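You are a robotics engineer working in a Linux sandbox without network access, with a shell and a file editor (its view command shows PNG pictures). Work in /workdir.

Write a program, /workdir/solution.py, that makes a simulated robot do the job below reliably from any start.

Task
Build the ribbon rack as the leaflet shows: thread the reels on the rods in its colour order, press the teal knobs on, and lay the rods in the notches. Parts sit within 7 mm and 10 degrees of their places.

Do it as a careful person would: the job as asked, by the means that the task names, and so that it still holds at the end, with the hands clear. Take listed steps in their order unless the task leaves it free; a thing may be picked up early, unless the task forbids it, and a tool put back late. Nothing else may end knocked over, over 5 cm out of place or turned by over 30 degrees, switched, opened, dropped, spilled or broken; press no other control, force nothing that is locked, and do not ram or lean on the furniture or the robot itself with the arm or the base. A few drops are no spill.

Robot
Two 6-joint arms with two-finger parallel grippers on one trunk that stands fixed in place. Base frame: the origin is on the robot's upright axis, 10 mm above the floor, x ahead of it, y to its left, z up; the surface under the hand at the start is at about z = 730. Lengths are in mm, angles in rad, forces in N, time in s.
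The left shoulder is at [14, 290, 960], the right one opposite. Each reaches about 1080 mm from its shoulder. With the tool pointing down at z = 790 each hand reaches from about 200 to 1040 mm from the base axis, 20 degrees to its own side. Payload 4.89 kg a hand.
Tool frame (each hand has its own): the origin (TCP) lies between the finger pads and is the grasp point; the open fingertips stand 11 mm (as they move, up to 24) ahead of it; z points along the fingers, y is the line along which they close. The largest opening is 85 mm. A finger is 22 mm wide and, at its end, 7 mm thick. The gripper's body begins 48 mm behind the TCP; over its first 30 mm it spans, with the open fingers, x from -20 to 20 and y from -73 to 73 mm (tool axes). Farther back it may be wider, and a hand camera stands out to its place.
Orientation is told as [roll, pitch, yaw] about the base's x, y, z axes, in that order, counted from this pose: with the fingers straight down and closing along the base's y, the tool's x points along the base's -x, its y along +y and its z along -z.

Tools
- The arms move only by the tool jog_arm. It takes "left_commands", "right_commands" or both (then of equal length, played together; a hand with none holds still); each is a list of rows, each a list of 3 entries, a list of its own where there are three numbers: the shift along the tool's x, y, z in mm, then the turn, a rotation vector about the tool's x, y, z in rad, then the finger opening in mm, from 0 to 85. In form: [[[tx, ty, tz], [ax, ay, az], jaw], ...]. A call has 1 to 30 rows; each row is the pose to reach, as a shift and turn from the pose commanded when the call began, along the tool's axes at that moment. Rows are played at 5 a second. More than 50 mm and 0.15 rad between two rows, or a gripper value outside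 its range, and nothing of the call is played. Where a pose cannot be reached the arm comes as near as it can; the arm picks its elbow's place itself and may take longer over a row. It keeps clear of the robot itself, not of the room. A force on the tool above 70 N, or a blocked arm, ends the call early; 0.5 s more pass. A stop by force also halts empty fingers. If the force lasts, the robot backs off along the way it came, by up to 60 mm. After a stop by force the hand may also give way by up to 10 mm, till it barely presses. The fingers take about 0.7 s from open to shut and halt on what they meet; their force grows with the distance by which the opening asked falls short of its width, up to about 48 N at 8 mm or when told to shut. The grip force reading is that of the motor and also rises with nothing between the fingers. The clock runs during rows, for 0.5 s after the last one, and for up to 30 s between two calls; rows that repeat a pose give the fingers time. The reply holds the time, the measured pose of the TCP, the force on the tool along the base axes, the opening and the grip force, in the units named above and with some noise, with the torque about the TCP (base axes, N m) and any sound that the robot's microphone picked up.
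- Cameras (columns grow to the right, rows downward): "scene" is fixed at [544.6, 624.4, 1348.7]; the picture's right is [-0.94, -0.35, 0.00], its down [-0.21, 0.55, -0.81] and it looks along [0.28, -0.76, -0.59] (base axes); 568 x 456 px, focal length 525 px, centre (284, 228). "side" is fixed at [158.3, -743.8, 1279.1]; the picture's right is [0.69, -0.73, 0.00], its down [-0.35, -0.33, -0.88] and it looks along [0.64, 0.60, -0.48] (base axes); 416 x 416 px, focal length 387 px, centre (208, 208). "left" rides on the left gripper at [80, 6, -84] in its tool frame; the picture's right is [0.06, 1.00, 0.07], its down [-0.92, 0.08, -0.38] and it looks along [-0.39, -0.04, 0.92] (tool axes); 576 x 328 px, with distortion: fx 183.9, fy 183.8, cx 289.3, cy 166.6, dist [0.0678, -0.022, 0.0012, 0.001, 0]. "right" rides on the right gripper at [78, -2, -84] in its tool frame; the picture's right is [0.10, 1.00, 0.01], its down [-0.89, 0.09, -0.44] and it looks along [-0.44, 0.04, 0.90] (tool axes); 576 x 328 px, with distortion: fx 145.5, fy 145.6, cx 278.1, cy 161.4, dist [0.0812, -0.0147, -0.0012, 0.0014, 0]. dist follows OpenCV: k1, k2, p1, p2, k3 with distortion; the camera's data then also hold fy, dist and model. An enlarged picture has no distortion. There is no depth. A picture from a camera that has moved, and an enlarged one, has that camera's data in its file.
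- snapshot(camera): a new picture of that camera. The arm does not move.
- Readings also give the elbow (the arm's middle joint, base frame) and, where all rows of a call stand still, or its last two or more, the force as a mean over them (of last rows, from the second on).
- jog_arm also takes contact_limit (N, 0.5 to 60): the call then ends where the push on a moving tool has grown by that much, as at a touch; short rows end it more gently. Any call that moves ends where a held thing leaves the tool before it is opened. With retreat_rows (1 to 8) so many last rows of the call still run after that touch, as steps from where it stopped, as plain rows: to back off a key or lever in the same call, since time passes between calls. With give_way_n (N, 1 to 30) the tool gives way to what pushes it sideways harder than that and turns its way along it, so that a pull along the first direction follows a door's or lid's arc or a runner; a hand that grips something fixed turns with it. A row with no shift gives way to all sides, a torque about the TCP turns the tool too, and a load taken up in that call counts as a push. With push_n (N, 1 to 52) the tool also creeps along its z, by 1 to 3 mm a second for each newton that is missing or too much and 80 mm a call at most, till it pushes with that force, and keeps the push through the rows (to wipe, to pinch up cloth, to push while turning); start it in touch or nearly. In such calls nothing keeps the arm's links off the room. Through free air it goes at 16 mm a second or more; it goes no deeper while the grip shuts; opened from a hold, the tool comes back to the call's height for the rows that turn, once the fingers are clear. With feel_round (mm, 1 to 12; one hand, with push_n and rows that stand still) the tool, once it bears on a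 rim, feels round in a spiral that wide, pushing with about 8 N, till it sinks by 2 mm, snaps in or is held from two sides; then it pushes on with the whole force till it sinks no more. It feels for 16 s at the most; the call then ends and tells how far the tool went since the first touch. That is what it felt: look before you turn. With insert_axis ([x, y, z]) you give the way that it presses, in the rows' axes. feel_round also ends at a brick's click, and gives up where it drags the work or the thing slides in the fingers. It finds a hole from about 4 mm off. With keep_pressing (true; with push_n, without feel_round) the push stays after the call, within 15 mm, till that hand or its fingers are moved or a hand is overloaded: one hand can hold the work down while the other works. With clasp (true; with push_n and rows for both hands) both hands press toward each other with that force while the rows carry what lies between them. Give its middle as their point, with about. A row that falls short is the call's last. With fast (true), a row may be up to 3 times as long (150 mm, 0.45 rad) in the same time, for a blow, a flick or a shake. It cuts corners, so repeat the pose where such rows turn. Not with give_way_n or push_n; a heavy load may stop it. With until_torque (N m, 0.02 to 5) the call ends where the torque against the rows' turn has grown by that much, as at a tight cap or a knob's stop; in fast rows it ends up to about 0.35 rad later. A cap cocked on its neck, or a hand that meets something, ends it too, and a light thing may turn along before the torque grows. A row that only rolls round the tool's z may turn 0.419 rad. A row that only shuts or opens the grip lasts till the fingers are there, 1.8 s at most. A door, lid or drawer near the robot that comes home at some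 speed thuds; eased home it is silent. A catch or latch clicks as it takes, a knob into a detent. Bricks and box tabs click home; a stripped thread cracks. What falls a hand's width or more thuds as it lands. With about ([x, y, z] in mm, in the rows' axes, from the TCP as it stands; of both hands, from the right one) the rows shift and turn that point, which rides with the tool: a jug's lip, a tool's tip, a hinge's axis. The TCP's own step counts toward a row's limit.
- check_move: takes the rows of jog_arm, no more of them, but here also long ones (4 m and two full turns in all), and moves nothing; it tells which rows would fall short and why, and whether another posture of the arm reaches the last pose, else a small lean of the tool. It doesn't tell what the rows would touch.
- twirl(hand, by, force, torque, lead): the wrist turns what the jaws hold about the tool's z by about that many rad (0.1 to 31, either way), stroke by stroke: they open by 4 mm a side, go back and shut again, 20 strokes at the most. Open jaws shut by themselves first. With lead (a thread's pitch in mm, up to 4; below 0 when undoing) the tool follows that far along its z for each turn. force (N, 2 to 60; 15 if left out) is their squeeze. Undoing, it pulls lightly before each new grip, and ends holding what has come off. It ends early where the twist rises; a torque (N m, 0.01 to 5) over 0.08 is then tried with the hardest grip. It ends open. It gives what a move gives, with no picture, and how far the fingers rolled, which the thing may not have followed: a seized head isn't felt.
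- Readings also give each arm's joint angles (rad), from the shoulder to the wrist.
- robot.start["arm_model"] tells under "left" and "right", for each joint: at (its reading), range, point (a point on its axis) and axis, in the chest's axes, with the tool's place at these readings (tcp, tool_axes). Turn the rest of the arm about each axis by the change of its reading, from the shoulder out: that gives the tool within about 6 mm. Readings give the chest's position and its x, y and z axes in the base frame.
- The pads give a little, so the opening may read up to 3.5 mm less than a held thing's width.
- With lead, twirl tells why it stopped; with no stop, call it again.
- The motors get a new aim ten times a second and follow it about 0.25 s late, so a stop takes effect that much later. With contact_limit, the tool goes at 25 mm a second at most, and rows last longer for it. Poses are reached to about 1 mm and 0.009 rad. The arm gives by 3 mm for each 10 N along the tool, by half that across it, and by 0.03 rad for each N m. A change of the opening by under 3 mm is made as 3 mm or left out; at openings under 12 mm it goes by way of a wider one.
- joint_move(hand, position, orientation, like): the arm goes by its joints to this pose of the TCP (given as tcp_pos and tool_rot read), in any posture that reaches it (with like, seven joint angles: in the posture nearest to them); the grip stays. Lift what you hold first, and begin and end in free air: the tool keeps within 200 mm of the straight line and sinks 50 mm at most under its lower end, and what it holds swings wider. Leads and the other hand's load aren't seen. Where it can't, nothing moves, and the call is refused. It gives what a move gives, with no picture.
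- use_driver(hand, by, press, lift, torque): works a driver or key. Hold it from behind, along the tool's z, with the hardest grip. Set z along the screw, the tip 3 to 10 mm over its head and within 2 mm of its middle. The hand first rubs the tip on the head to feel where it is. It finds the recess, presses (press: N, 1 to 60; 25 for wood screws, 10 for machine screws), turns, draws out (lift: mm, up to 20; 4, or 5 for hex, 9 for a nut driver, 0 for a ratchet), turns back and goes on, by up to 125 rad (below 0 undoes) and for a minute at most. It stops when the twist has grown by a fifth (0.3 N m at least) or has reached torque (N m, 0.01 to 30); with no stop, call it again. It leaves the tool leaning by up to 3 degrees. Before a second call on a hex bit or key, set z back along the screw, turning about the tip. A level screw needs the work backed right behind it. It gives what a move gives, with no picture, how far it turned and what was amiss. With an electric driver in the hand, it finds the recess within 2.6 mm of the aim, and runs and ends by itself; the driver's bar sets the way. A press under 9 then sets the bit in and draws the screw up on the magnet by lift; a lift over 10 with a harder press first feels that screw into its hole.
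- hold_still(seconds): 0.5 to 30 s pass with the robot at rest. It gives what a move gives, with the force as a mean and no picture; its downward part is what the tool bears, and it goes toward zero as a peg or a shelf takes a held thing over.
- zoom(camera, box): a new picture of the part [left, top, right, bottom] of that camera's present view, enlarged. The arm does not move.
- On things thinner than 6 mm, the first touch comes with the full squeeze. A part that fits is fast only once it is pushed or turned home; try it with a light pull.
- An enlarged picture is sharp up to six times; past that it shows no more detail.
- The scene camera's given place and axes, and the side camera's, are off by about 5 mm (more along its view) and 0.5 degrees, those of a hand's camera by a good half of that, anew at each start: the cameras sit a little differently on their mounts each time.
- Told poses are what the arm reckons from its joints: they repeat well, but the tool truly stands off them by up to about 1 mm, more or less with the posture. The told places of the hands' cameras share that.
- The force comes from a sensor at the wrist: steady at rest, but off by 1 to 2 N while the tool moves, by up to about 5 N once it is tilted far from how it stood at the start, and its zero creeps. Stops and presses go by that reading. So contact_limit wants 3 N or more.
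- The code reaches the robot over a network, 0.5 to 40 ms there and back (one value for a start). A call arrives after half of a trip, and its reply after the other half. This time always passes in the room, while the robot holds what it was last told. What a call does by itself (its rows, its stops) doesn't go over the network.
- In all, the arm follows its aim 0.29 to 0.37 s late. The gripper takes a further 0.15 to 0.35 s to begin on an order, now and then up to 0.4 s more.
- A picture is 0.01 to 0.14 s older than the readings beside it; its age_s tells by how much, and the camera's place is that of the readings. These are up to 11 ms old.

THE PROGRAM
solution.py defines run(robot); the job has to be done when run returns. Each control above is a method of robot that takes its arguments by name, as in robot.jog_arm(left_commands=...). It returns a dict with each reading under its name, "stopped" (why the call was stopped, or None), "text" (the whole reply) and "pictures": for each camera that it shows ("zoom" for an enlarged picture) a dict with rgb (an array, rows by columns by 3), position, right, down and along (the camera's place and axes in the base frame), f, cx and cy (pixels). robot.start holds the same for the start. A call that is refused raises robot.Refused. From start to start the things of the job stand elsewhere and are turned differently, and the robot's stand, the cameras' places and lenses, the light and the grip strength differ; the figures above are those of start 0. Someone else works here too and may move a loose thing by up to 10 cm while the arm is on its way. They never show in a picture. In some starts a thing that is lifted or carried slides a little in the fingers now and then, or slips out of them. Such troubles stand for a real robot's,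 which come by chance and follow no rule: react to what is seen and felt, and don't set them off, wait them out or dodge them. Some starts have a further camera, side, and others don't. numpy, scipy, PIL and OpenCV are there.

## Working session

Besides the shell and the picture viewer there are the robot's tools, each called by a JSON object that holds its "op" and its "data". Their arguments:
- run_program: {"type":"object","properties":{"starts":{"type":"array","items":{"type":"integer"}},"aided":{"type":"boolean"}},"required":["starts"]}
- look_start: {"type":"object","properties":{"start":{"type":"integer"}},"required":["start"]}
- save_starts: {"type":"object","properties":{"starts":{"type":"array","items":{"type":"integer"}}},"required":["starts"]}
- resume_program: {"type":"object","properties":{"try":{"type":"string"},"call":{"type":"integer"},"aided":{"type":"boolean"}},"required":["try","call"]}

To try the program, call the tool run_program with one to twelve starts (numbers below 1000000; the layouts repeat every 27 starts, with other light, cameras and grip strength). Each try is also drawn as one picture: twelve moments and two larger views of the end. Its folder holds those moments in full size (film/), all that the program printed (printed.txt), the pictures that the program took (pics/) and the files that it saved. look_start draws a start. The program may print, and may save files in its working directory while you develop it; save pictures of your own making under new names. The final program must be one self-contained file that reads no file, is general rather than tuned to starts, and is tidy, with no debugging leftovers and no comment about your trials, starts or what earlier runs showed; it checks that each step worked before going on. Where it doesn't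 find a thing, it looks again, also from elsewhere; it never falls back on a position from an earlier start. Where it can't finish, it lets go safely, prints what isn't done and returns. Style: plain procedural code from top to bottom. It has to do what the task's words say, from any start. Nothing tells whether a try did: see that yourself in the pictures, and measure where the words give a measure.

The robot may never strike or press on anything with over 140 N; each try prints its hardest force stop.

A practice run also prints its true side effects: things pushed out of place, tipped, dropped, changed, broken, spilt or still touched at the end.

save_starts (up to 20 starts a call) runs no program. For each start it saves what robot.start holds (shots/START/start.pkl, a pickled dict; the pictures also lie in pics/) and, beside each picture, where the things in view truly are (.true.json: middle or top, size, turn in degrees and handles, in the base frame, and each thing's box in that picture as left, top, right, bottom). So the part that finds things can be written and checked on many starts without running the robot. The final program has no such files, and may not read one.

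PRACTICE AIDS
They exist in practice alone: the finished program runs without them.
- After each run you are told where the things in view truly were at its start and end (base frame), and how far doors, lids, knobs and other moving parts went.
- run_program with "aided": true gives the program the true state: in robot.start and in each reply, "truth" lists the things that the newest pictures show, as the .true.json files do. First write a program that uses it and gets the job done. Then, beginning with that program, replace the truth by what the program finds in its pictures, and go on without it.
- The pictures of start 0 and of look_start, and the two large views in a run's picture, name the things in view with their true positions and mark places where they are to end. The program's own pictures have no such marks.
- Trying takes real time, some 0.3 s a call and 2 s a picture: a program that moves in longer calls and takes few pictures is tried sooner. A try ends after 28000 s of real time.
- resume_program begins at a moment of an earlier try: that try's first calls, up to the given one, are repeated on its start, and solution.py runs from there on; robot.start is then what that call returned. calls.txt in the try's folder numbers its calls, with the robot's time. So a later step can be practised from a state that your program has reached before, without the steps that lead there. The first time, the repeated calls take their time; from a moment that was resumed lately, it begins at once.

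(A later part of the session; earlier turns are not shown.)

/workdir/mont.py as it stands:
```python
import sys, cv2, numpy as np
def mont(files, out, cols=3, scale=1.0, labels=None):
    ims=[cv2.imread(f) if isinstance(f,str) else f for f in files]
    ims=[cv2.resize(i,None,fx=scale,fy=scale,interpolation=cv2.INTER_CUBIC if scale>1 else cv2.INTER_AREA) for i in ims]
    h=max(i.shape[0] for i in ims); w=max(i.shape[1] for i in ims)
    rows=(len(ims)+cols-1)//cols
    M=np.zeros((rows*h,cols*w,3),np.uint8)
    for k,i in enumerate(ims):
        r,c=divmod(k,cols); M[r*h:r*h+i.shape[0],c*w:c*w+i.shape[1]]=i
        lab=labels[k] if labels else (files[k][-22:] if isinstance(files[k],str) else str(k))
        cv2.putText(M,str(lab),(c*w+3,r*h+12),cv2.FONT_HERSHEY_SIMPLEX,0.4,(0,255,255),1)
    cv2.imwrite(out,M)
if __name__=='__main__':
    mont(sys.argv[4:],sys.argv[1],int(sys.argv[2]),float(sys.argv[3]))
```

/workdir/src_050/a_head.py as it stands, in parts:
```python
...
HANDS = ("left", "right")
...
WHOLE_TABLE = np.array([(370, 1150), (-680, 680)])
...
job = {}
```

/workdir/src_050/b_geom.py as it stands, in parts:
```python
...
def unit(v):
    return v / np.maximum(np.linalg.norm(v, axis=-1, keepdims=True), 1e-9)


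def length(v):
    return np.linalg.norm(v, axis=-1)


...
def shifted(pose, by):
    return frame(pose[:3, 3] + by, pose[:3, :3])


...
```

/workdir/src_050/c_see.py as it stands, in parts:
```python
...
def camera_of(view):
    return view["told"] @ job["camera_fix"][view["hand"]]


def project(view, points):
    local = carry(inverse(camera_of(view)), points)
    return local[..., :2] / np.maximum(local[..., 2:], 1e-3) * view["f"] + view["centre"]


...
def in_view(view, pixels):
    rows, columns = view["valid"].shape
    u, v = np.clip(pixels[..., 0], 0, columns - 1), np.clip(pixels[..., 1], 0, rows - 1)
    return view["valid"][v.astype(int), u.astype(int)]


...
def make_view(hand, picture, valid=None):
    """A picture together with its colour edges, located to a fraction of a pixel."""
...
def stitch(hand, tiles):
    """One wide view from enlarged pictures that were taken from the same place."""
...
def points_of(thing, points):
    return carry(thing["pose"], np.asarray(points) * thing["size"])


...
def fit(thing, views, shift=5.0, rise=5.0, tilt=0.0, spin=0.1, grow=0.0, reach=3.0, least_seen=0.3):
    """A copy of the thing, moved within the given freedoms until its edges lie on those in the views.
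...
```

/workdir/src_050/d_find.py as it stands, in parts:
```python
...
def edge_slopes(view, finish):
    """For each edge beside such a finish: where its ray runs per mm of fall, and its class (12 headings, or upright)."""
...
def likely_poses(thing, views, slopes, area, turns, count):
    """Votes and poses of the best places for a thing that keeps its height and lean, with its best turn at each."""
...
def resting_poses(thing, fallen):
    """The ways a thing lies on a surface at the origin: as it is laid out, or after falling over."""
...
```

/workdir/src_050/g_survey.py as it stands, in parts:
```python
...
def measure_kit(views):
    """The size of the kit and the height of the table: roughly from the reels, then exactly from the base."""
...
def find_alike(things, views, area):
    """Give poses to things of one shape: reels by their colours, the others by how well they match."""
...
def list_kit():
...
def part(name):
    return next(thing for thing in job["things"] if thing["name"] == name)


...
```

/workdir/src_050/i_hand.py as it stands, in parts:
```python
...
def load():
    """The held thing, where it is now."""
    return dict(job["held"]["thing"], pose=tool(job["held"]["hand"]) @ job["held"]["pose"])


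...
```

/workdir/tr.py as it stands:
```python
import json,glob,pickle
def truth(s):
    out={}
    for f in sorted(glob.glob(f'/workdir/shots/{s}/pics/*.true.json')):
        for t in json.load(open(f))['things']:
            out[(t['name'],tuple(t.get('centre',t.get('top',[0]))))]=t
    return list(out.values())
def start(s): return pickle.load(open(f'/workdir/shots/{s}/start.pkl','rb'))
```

View /workdir/v/a.png

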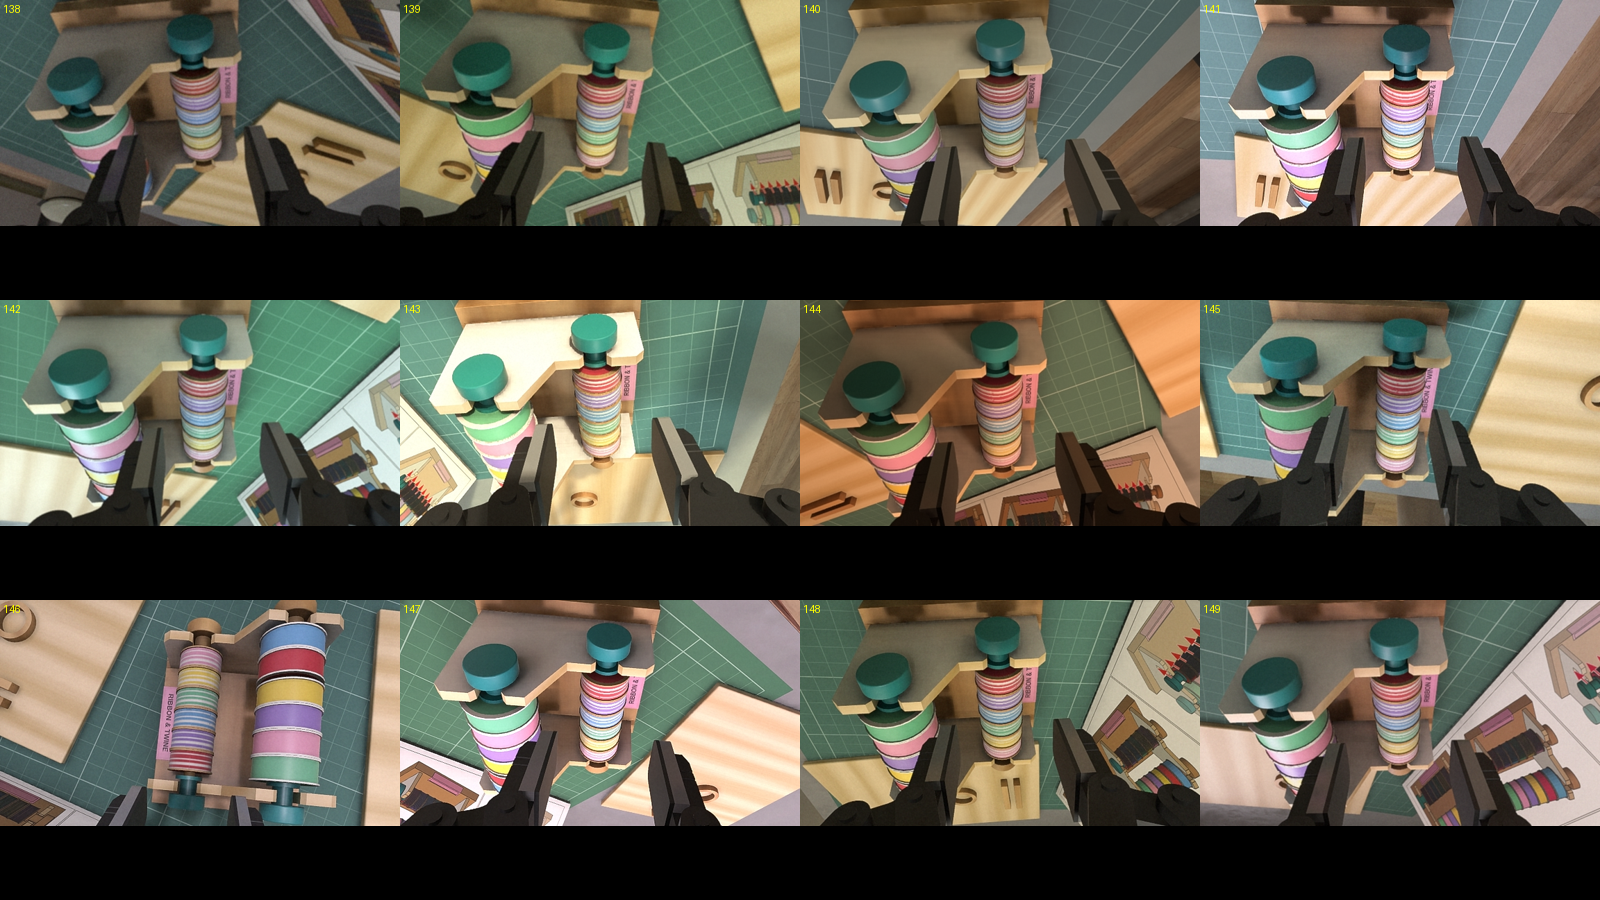

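View /workdir/v/b.png

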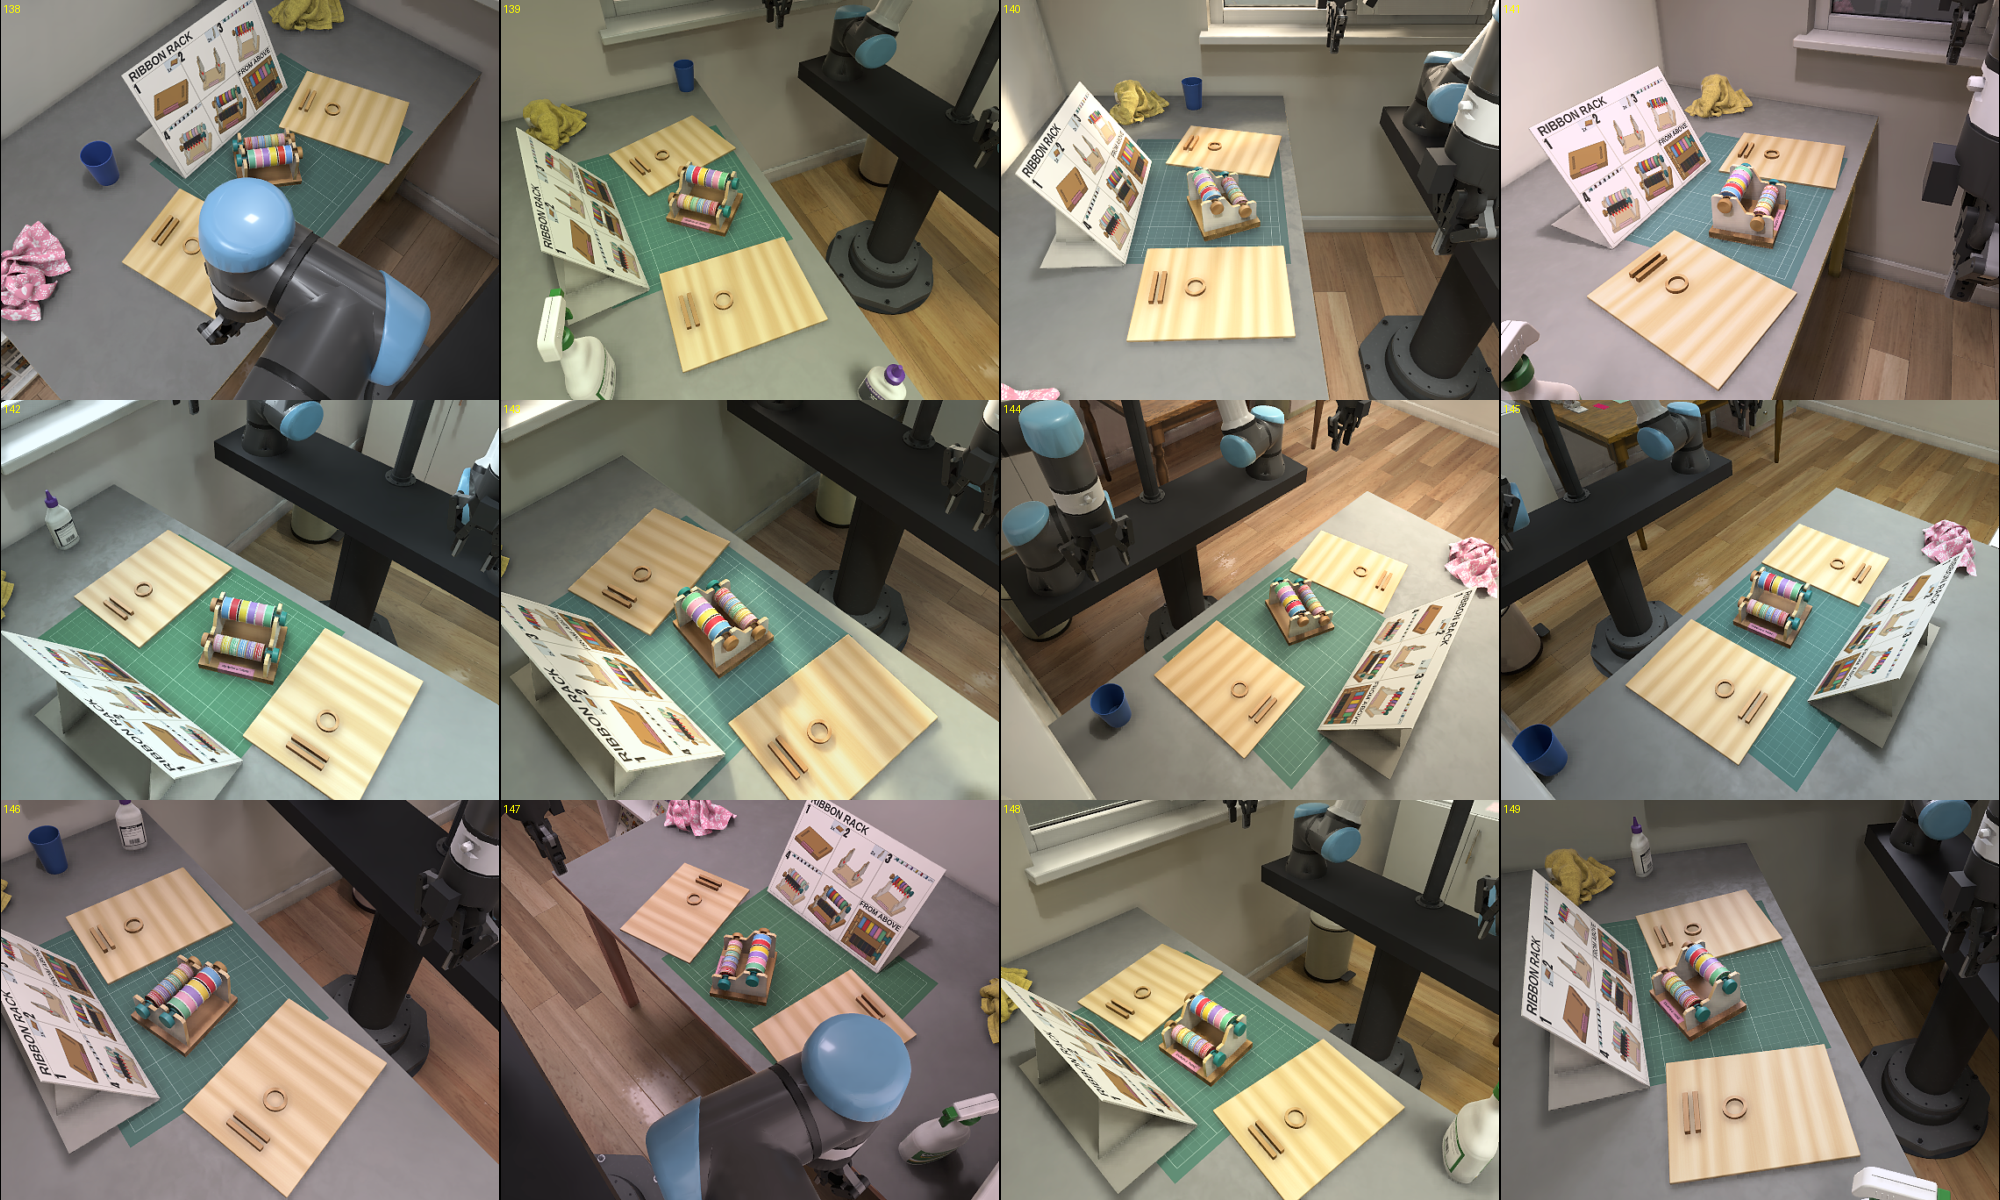

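```bash
cd /workdir && grep -n "def look_wide" -A10 src/*.py | cut -c1-170; ls runs/051_start138/pics | head -30 | tr '\n' ' '; cat runs/051_start138/pics/$(ls runs/051_start138/pics | grep zoom.json | head -1); echo; head -14 runs/051_start138/calls.txt | cut -c1-150
python - <<'EOF'
import numpy as np
# start: base(x,y,z,yaw), sides, ribbon rod, twine rod (x,y,z,turn), from the run's true end positions
D={138:((720,5,747,55),((754,56,791,145),(685,-44,791,146)),(688,18,825,146),(744,-19,793,145)),
139:((780,-93,742,133),((736,-46,788,-137),(823,-139,788,-137)),(760,-122,823,43),(811,-74,789,43)),
140:((708,-67,755,-70),((687,-8,800,20),(730,-126,800,20)),(737,-47,835,-160),(674,-72,802,20)),
141:((769,-37,753,-85),((763,27,799,5),(774,-100,799,5)),(802,-26,834,-175),(732,-32,800,-175)),
142:((648,72,752,119),((617,127,798,-151),(680,16,798,-150)),(622,46,834,-150),(683,82,800,30)),
143:((712,107,739,-92),((714,171,785,-2),(711,44,785,-2)),(748,116,821,-1),(677,116,787,-1)),
144:((601,36,742,160),((543,57,787,-110),(660,15,787,-110)),(597,1,822,70),(620,65,788,-110)),
145:((771,52,748,12),((835,66,795,102),(708,38,795,102)),(755,85,832,102),(771,15,797,-78)),
146:((694,66,745,23),((753,90,791,113),(635,41,791,113)),(672,94,826,113),(700,30,792,113)),
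147:((673,97,752,-141),((721,136,796,-51),(626,58,796,-51)),(701,76,830,129),(659,128,797,129)),
148:((806,-4,739,102),((792,59,785,-168),(819,-67,785,-168)),(772,-19,821,-168),(842,-3,787,-168)),
149:((777,78,744,118),((747,135,791,-152),(808,22,791,-152)),(750,54,827,28),(812,89,793,-152))}
for k,(b,sides,rib,tw) in D.items():
    a=np.radians(b[3]); R=np.array([[np.cos(a),np.sin(a),0],[-np.sin(a),np.cos(a),0],[0,0,1]])
    loc=lambda p:R@(np.array(p[:3])-b[:3]); s=np.linalg.norm(loc(sides[0])-loc(sides[1]))/130
    want=[(np.sign(loc(p)[0])*65,0,47.6) for p in sides]+[(-8.3,36,84.1),(-8.3,-36,49.1)]
    P=[*sides,rib,tw]
    print(k,'worst mm %.1f'%max(np.linalg.norm(loc(p)-s*np.array(w)) for p,w in zip(P,want)),'worst deg',max(abs((p[3]-b[3])%180-90) for p in P))
EOF
```

```text
src/f_move.py:80:def look_wide(hand):
src/f_move.py-81-    return without_fingers(stitch(hand, [enlarge(hand, (left, top), (right, bottom))
src/f_move.py-82-                                         for left, right in ((-1.05, 0.02), (-0.02, 1.05))
src/f_move.py-83-                                         for top, bottom in ((-0.9, -0.28), (-0.32, 0.3))]))
000_left.json 000_left.png 000_right.json 000_right.png 000_scene.json 000_scene.png 000_side.json 000_side.png 003_zoom.json 003_zoom.png 004_zoom.json 004_zoom.png 005_zoom.json 005_zoom.png 006_zoom.json 006_zoom.png 007_zoom.json 007_zoom.png 008_zoom.json 008_zoom.png 009_zoom.json 009_zoom.png 010_zoom.json 010_zoom.png 011_zoom.json 011_zoom.png 012_zoom.json 012_zoom.png 014_zoom.json 014_zoom.png {"position": [461.9, 391.4, 1153.6], "right": [0.1084, 0.9571, 0.2687], "down": [0.9163, -0.201, 0.3464], "along": [0.3855, 0.2086, -0.8988], "f": 475.7, "cx": 541.1, "cy": 449.0, "age_s": 0.037}
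1 1.2 s jog_arm
2 2.6 s jog_arm
3 2.7 s zoom
4 2.7 s zoom
5 2.7 s zoom
6 2.7 s zoom
7 2.9 s zoom
8 3.0 s zoom
9 3.0 s zoom
10 3.0 s zoom
11 3.2 s zoom
12 3.2 s zoom
13 4.2 s jog_arm
14 4.2 s zoom
138 worst mm 1.9 worst deg 1
139 worst mm 1.7 worst deg 0
140 worst mm 1.7 worst deg 0
141 worst mm 2.1 worst deg 0
142 worst mm 2.1 worst deg 1
143 worst mm 2.2 worst deg 1
144 worst mm 1.2 worst deg 0
145 worst mm 1.0 worst deg 0
146 worst mm 2.3 worst deg 0
147 worst mm 2.0 worst deg 0
148 worst mm 1.9 worst deg 0
149 worst mm 1.6 worst deg 0
```

```bash
cd /workdir && cat > t56.py <<'EOF'
from dev import *
import dev, multiprocessing as mp
from PIL import Image
dev.note=lambda *a:None
def one(s):
    d=f'/workdir/runs/051_start{s}'; groups=[[]]
    for line in open(d+'/calls.txt'):
        n,*_,what=line.split()[:4]
        groups[-1].append(int(n)) if what=='zoom' else groups.append([])
    def pic(n):
        j={k:np.array(v) for k,v in json.load(open(f'{d}/pics/{n:03d}_zoom.json')).items()}
        return dict(j,f=float(j['f']),cx=float(j['cx']),cy=float(j['cy']),rgb=np.array(Image.open(f'{d}/pics/{n:03d}_zoom.png').convert('RGB')))
    views=[stitch(h,[pic(n) for n in g[4*i:4*i+4]]) for g in [g for g in groups if len(g)>=8][:8] for i,h in enumerate(HANDS)]
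    job.update(things=[],camera_fix={h:np.eye(4) for h in HANDS},scale=0.96,table=732.)
    measure_kit(views); job['things']=list_kit(); L=part('leaflet'); find_alike([L],views,WHOLE_TABLE)
    if L['pose'] is None: return np.zeros((270,800,3),np.uint8)
    g=np.stack(np.meshgrid(np.arange(-200,200,.5),np.arange(135,0,-.5),[0.]),-1)[:,:,0]; P=points_of(L,g)
    out=np.zeros(g.shape,np.uint8)
    for c in np.array_split(np.arange(800),3):
        m=P[:,c].mean((0,1))
        def merit(v):
            e=camera_of(v)[:3,3]-m; return in_view(v,project(v,P[::10,c[::10]])).mean()**4*(unit(e)@L['pose'][:3,2])/length(e)**2
        v=max(views,key=merit); px=project(v,P[:,c]).astype(np.float32)
        im=cv2.remap(np.clip(v['rgb'],0,255).astype(np.uint8),px[...,0],px[...,1],cv2.INTER_CUBIC).astype(float)
        out[:,c]=255*np.clip(im/np.percentile(im.reshape(-1,3),90,axis=0),0,1)**0.7
    return out[:,:,::-1].copy()
if __name__=='__main__':
    S=list(range(138,150))
    with mp.Pool(2) as Pl: ims=Pl.map(one,S)
    mont(ims,'v/a.png',2,labels=[str(s) for s in S])
EOF
time python t56.py
```

```text
multiprocessing.pool.RemoteTraceback: 
"""
Traceback (most recent call last):
  File "/workdir/t56.py", line 13, in one
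    views=[stitch(h,[pic(n) for n in g[4*i:4*i+4]]) for g in [g for g in groups if len(g)>=8][:8] for i,h in enumerate(HANDS)]
                     ~~~^^^
  File "/workdir/t56.py", line 11, in pic
    j={k:np.array(v) for k,v in json.load(open(f'{d}/pics/{n:03d}_zoom.json')).items()}
                                          ~~~~^^^^^^^^^^^^^^^^^^^^^^^^^^^^^^^
FileNotFoundError: [Errno 2] No such file or directory: '/workdir/runs/051_start140/pics/020_zoom.json'
"""

The above exception was the direct cause of the following exception:

Traceback (most recent call last):
  File "/workdir/t56.py", line 29, in <module>
    with mp.Pool(2) as Pl: ims=Pl.map(one,S)
                               ~~~~~~^^^^^^^
FileNotFoundError: [Errno 2] No such file or directory: '/workdir/runs/051_start140/pics/020_zoom.json'

real	0m1.916s
user	0m2.708s
sys	0m0.551s
```

View /workdir/v/a.png

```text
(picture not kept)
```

```bash
cd /workdir && ls runs/051_start140/pics/*zoom.png | wc -l && python - <<'EOF'
s=open('t56.py').read()
a=s.index("    views=[stitch("); b=s.index("    if L['pose'] is None")
s=s[:a]+'''    have=sorted(int(f.split('/')[-1][:3]) for f in glob.glob(d+'/pics/*_zoom.json'))
    views=[make_view('left',pic(n)) for n in have if n<200]
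    z=dict(zip(range(138,150),(747,742,755,753,752,739,742,748,745,752,739,744)))[s]
    job.update(things=[],camera_fix={h:np.eye(4) for h in HANDS},scale=0.96,table=z-8.7)
    job['things']=list_kit(); L=part('leaflet')
    F=[]
    for size in np.arange(0.91,1.1,0.045):
        m=dict(L,size=np.full(3,size)); m['pose']=shifted(resting_poses(m,False)[0],job['table']*Z)
        sl=[edge_slopes(v,'print') for v in views]
        for _,p in likely_poses(m,views,sl,WHOLE_TABLE,np.radians(np.arange(-40,40,1.5)),3):
            F.append(fit(dict(m,pose=p),views,reach=6,shift=15,rise=15,grow=0.03))
    L=max(F,key=lambda t:t['match']); print(s,len(views),round(L['match'],2),flush=True)
'''+s[b:]
open('t56.py','w').write(s.replace("v/a.png","v/leaflets.png"))
EOF
time python t56.py
```

```text
207
140 110 0.29
138 110 0.44
139 109 0.51
141 115 0.57
142 110 0.53
144 107 0.61
143 110 0.46
145 115 0.6
146 110 0.41
148 110 0.5
147 110 0.53
149 110 0.42
real	2m20.845s
user	4m32.185s
sys	0m1.550s
```

View /workdir/v/leaflets.png

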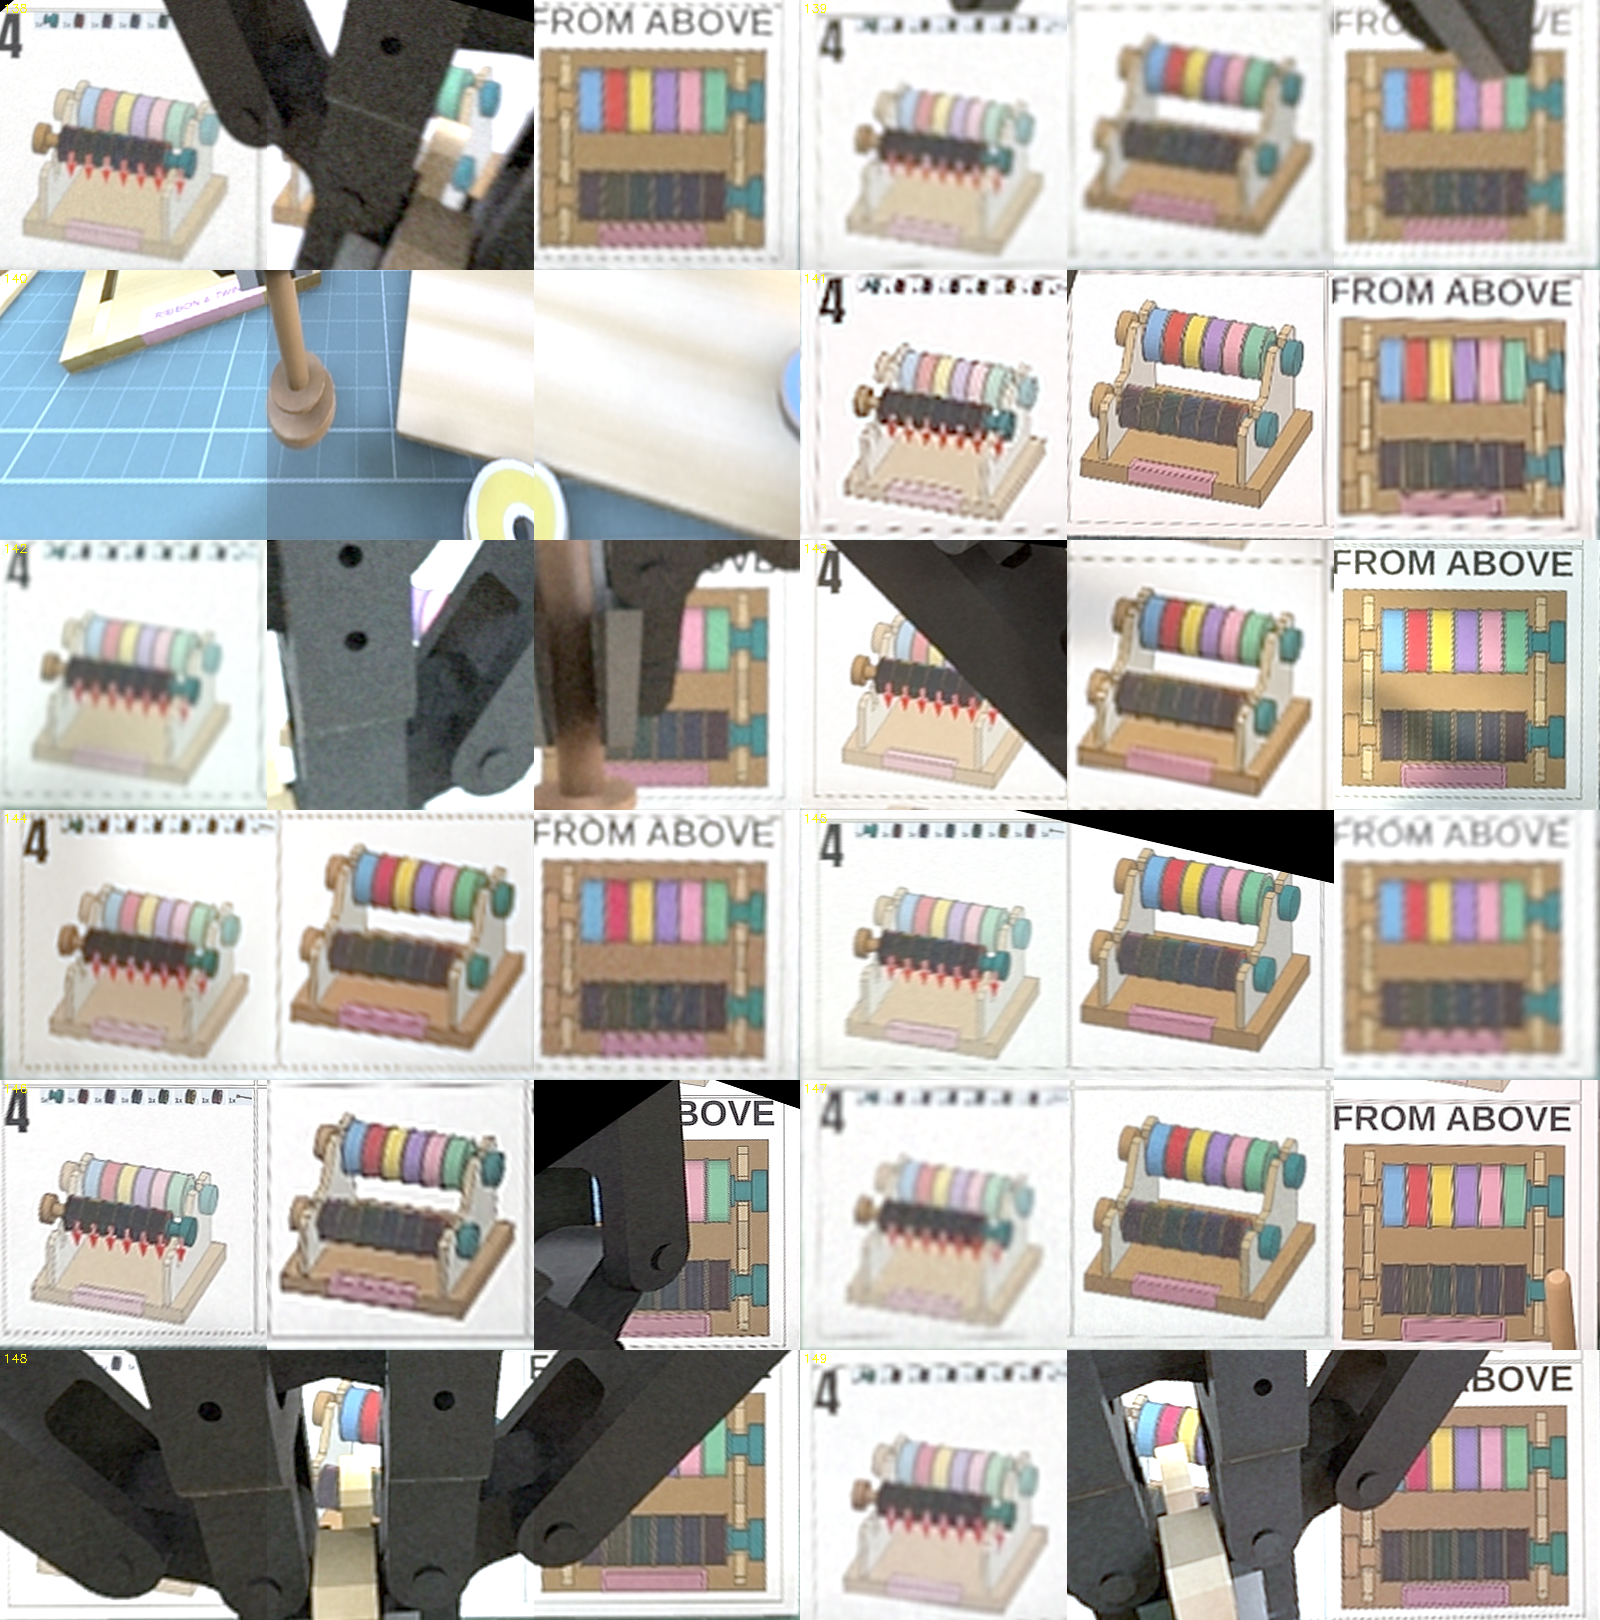

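```bash
cd /workdir && cmp solution.py runs/051_start149/solution.py && echo same
```

```text
same
```

```bash
cd /workdir && python - <<'EOF'
import glob,json,numpy as np
from PIL import Image, ImageDraw
im=Image.new('RGB',(576*3,328*4))
for r,(s,P) in enumerate(((140,(890,-170,800)),(148,(980,-100,785)))):
    c=[]
    for f in glob.glob(f'runs/051_start{s}/pics/*_zoom.json'):
        n=int(f.split('/')[-1][:3]); j=json.load(open(f)); d=np.array(P)-j['position']; z=d@j['along']
        w,h=Image.open(f[:-4]+'png').size
        u,v=j['f']*(d@j['right'])/z+j['cx'],j['f']*(d@j['down'])/z+j['cy']
        if n<110 and z>0: c.append((np.hypot(u/w-.5,v/h-.5),f[:-4]+'png'))
    for i,(_,f) in enumerate(sorted(c)[:6]):
        a=(255*(np.array(Image.open(f).convert('RGB'))/255)**0.65).astype(np.uint8); xy=(576*(i%3),328*(2*r+i//3))
        im.paste(Image.fromarray(a[::-1,::-1]),xy); ImageDraw.Draw(im).text(xy,str(s),fill=(255,0,0))
im.save('v/leaflets2.png')
EOF
```

```text
(no output)
```

View /workdir/v/leaflets2.png

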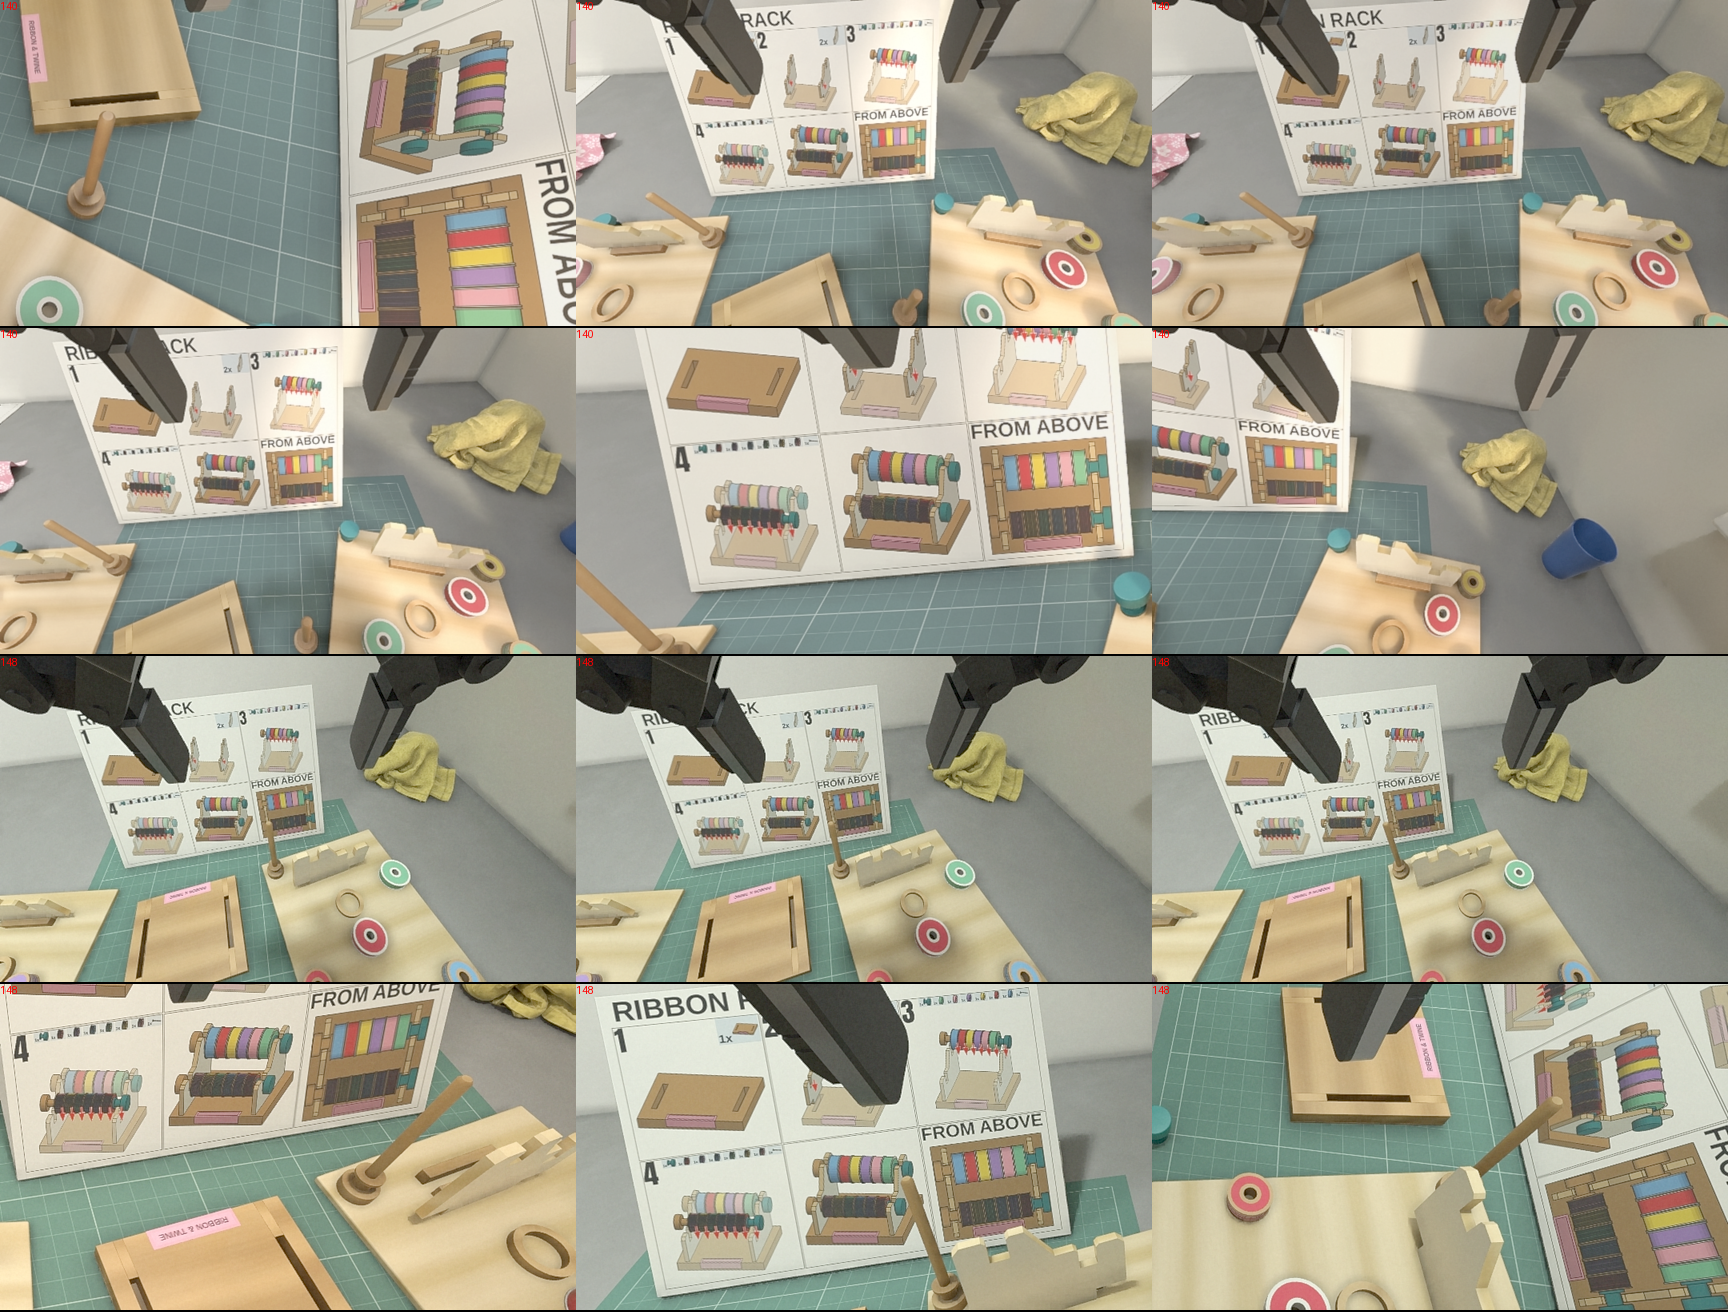

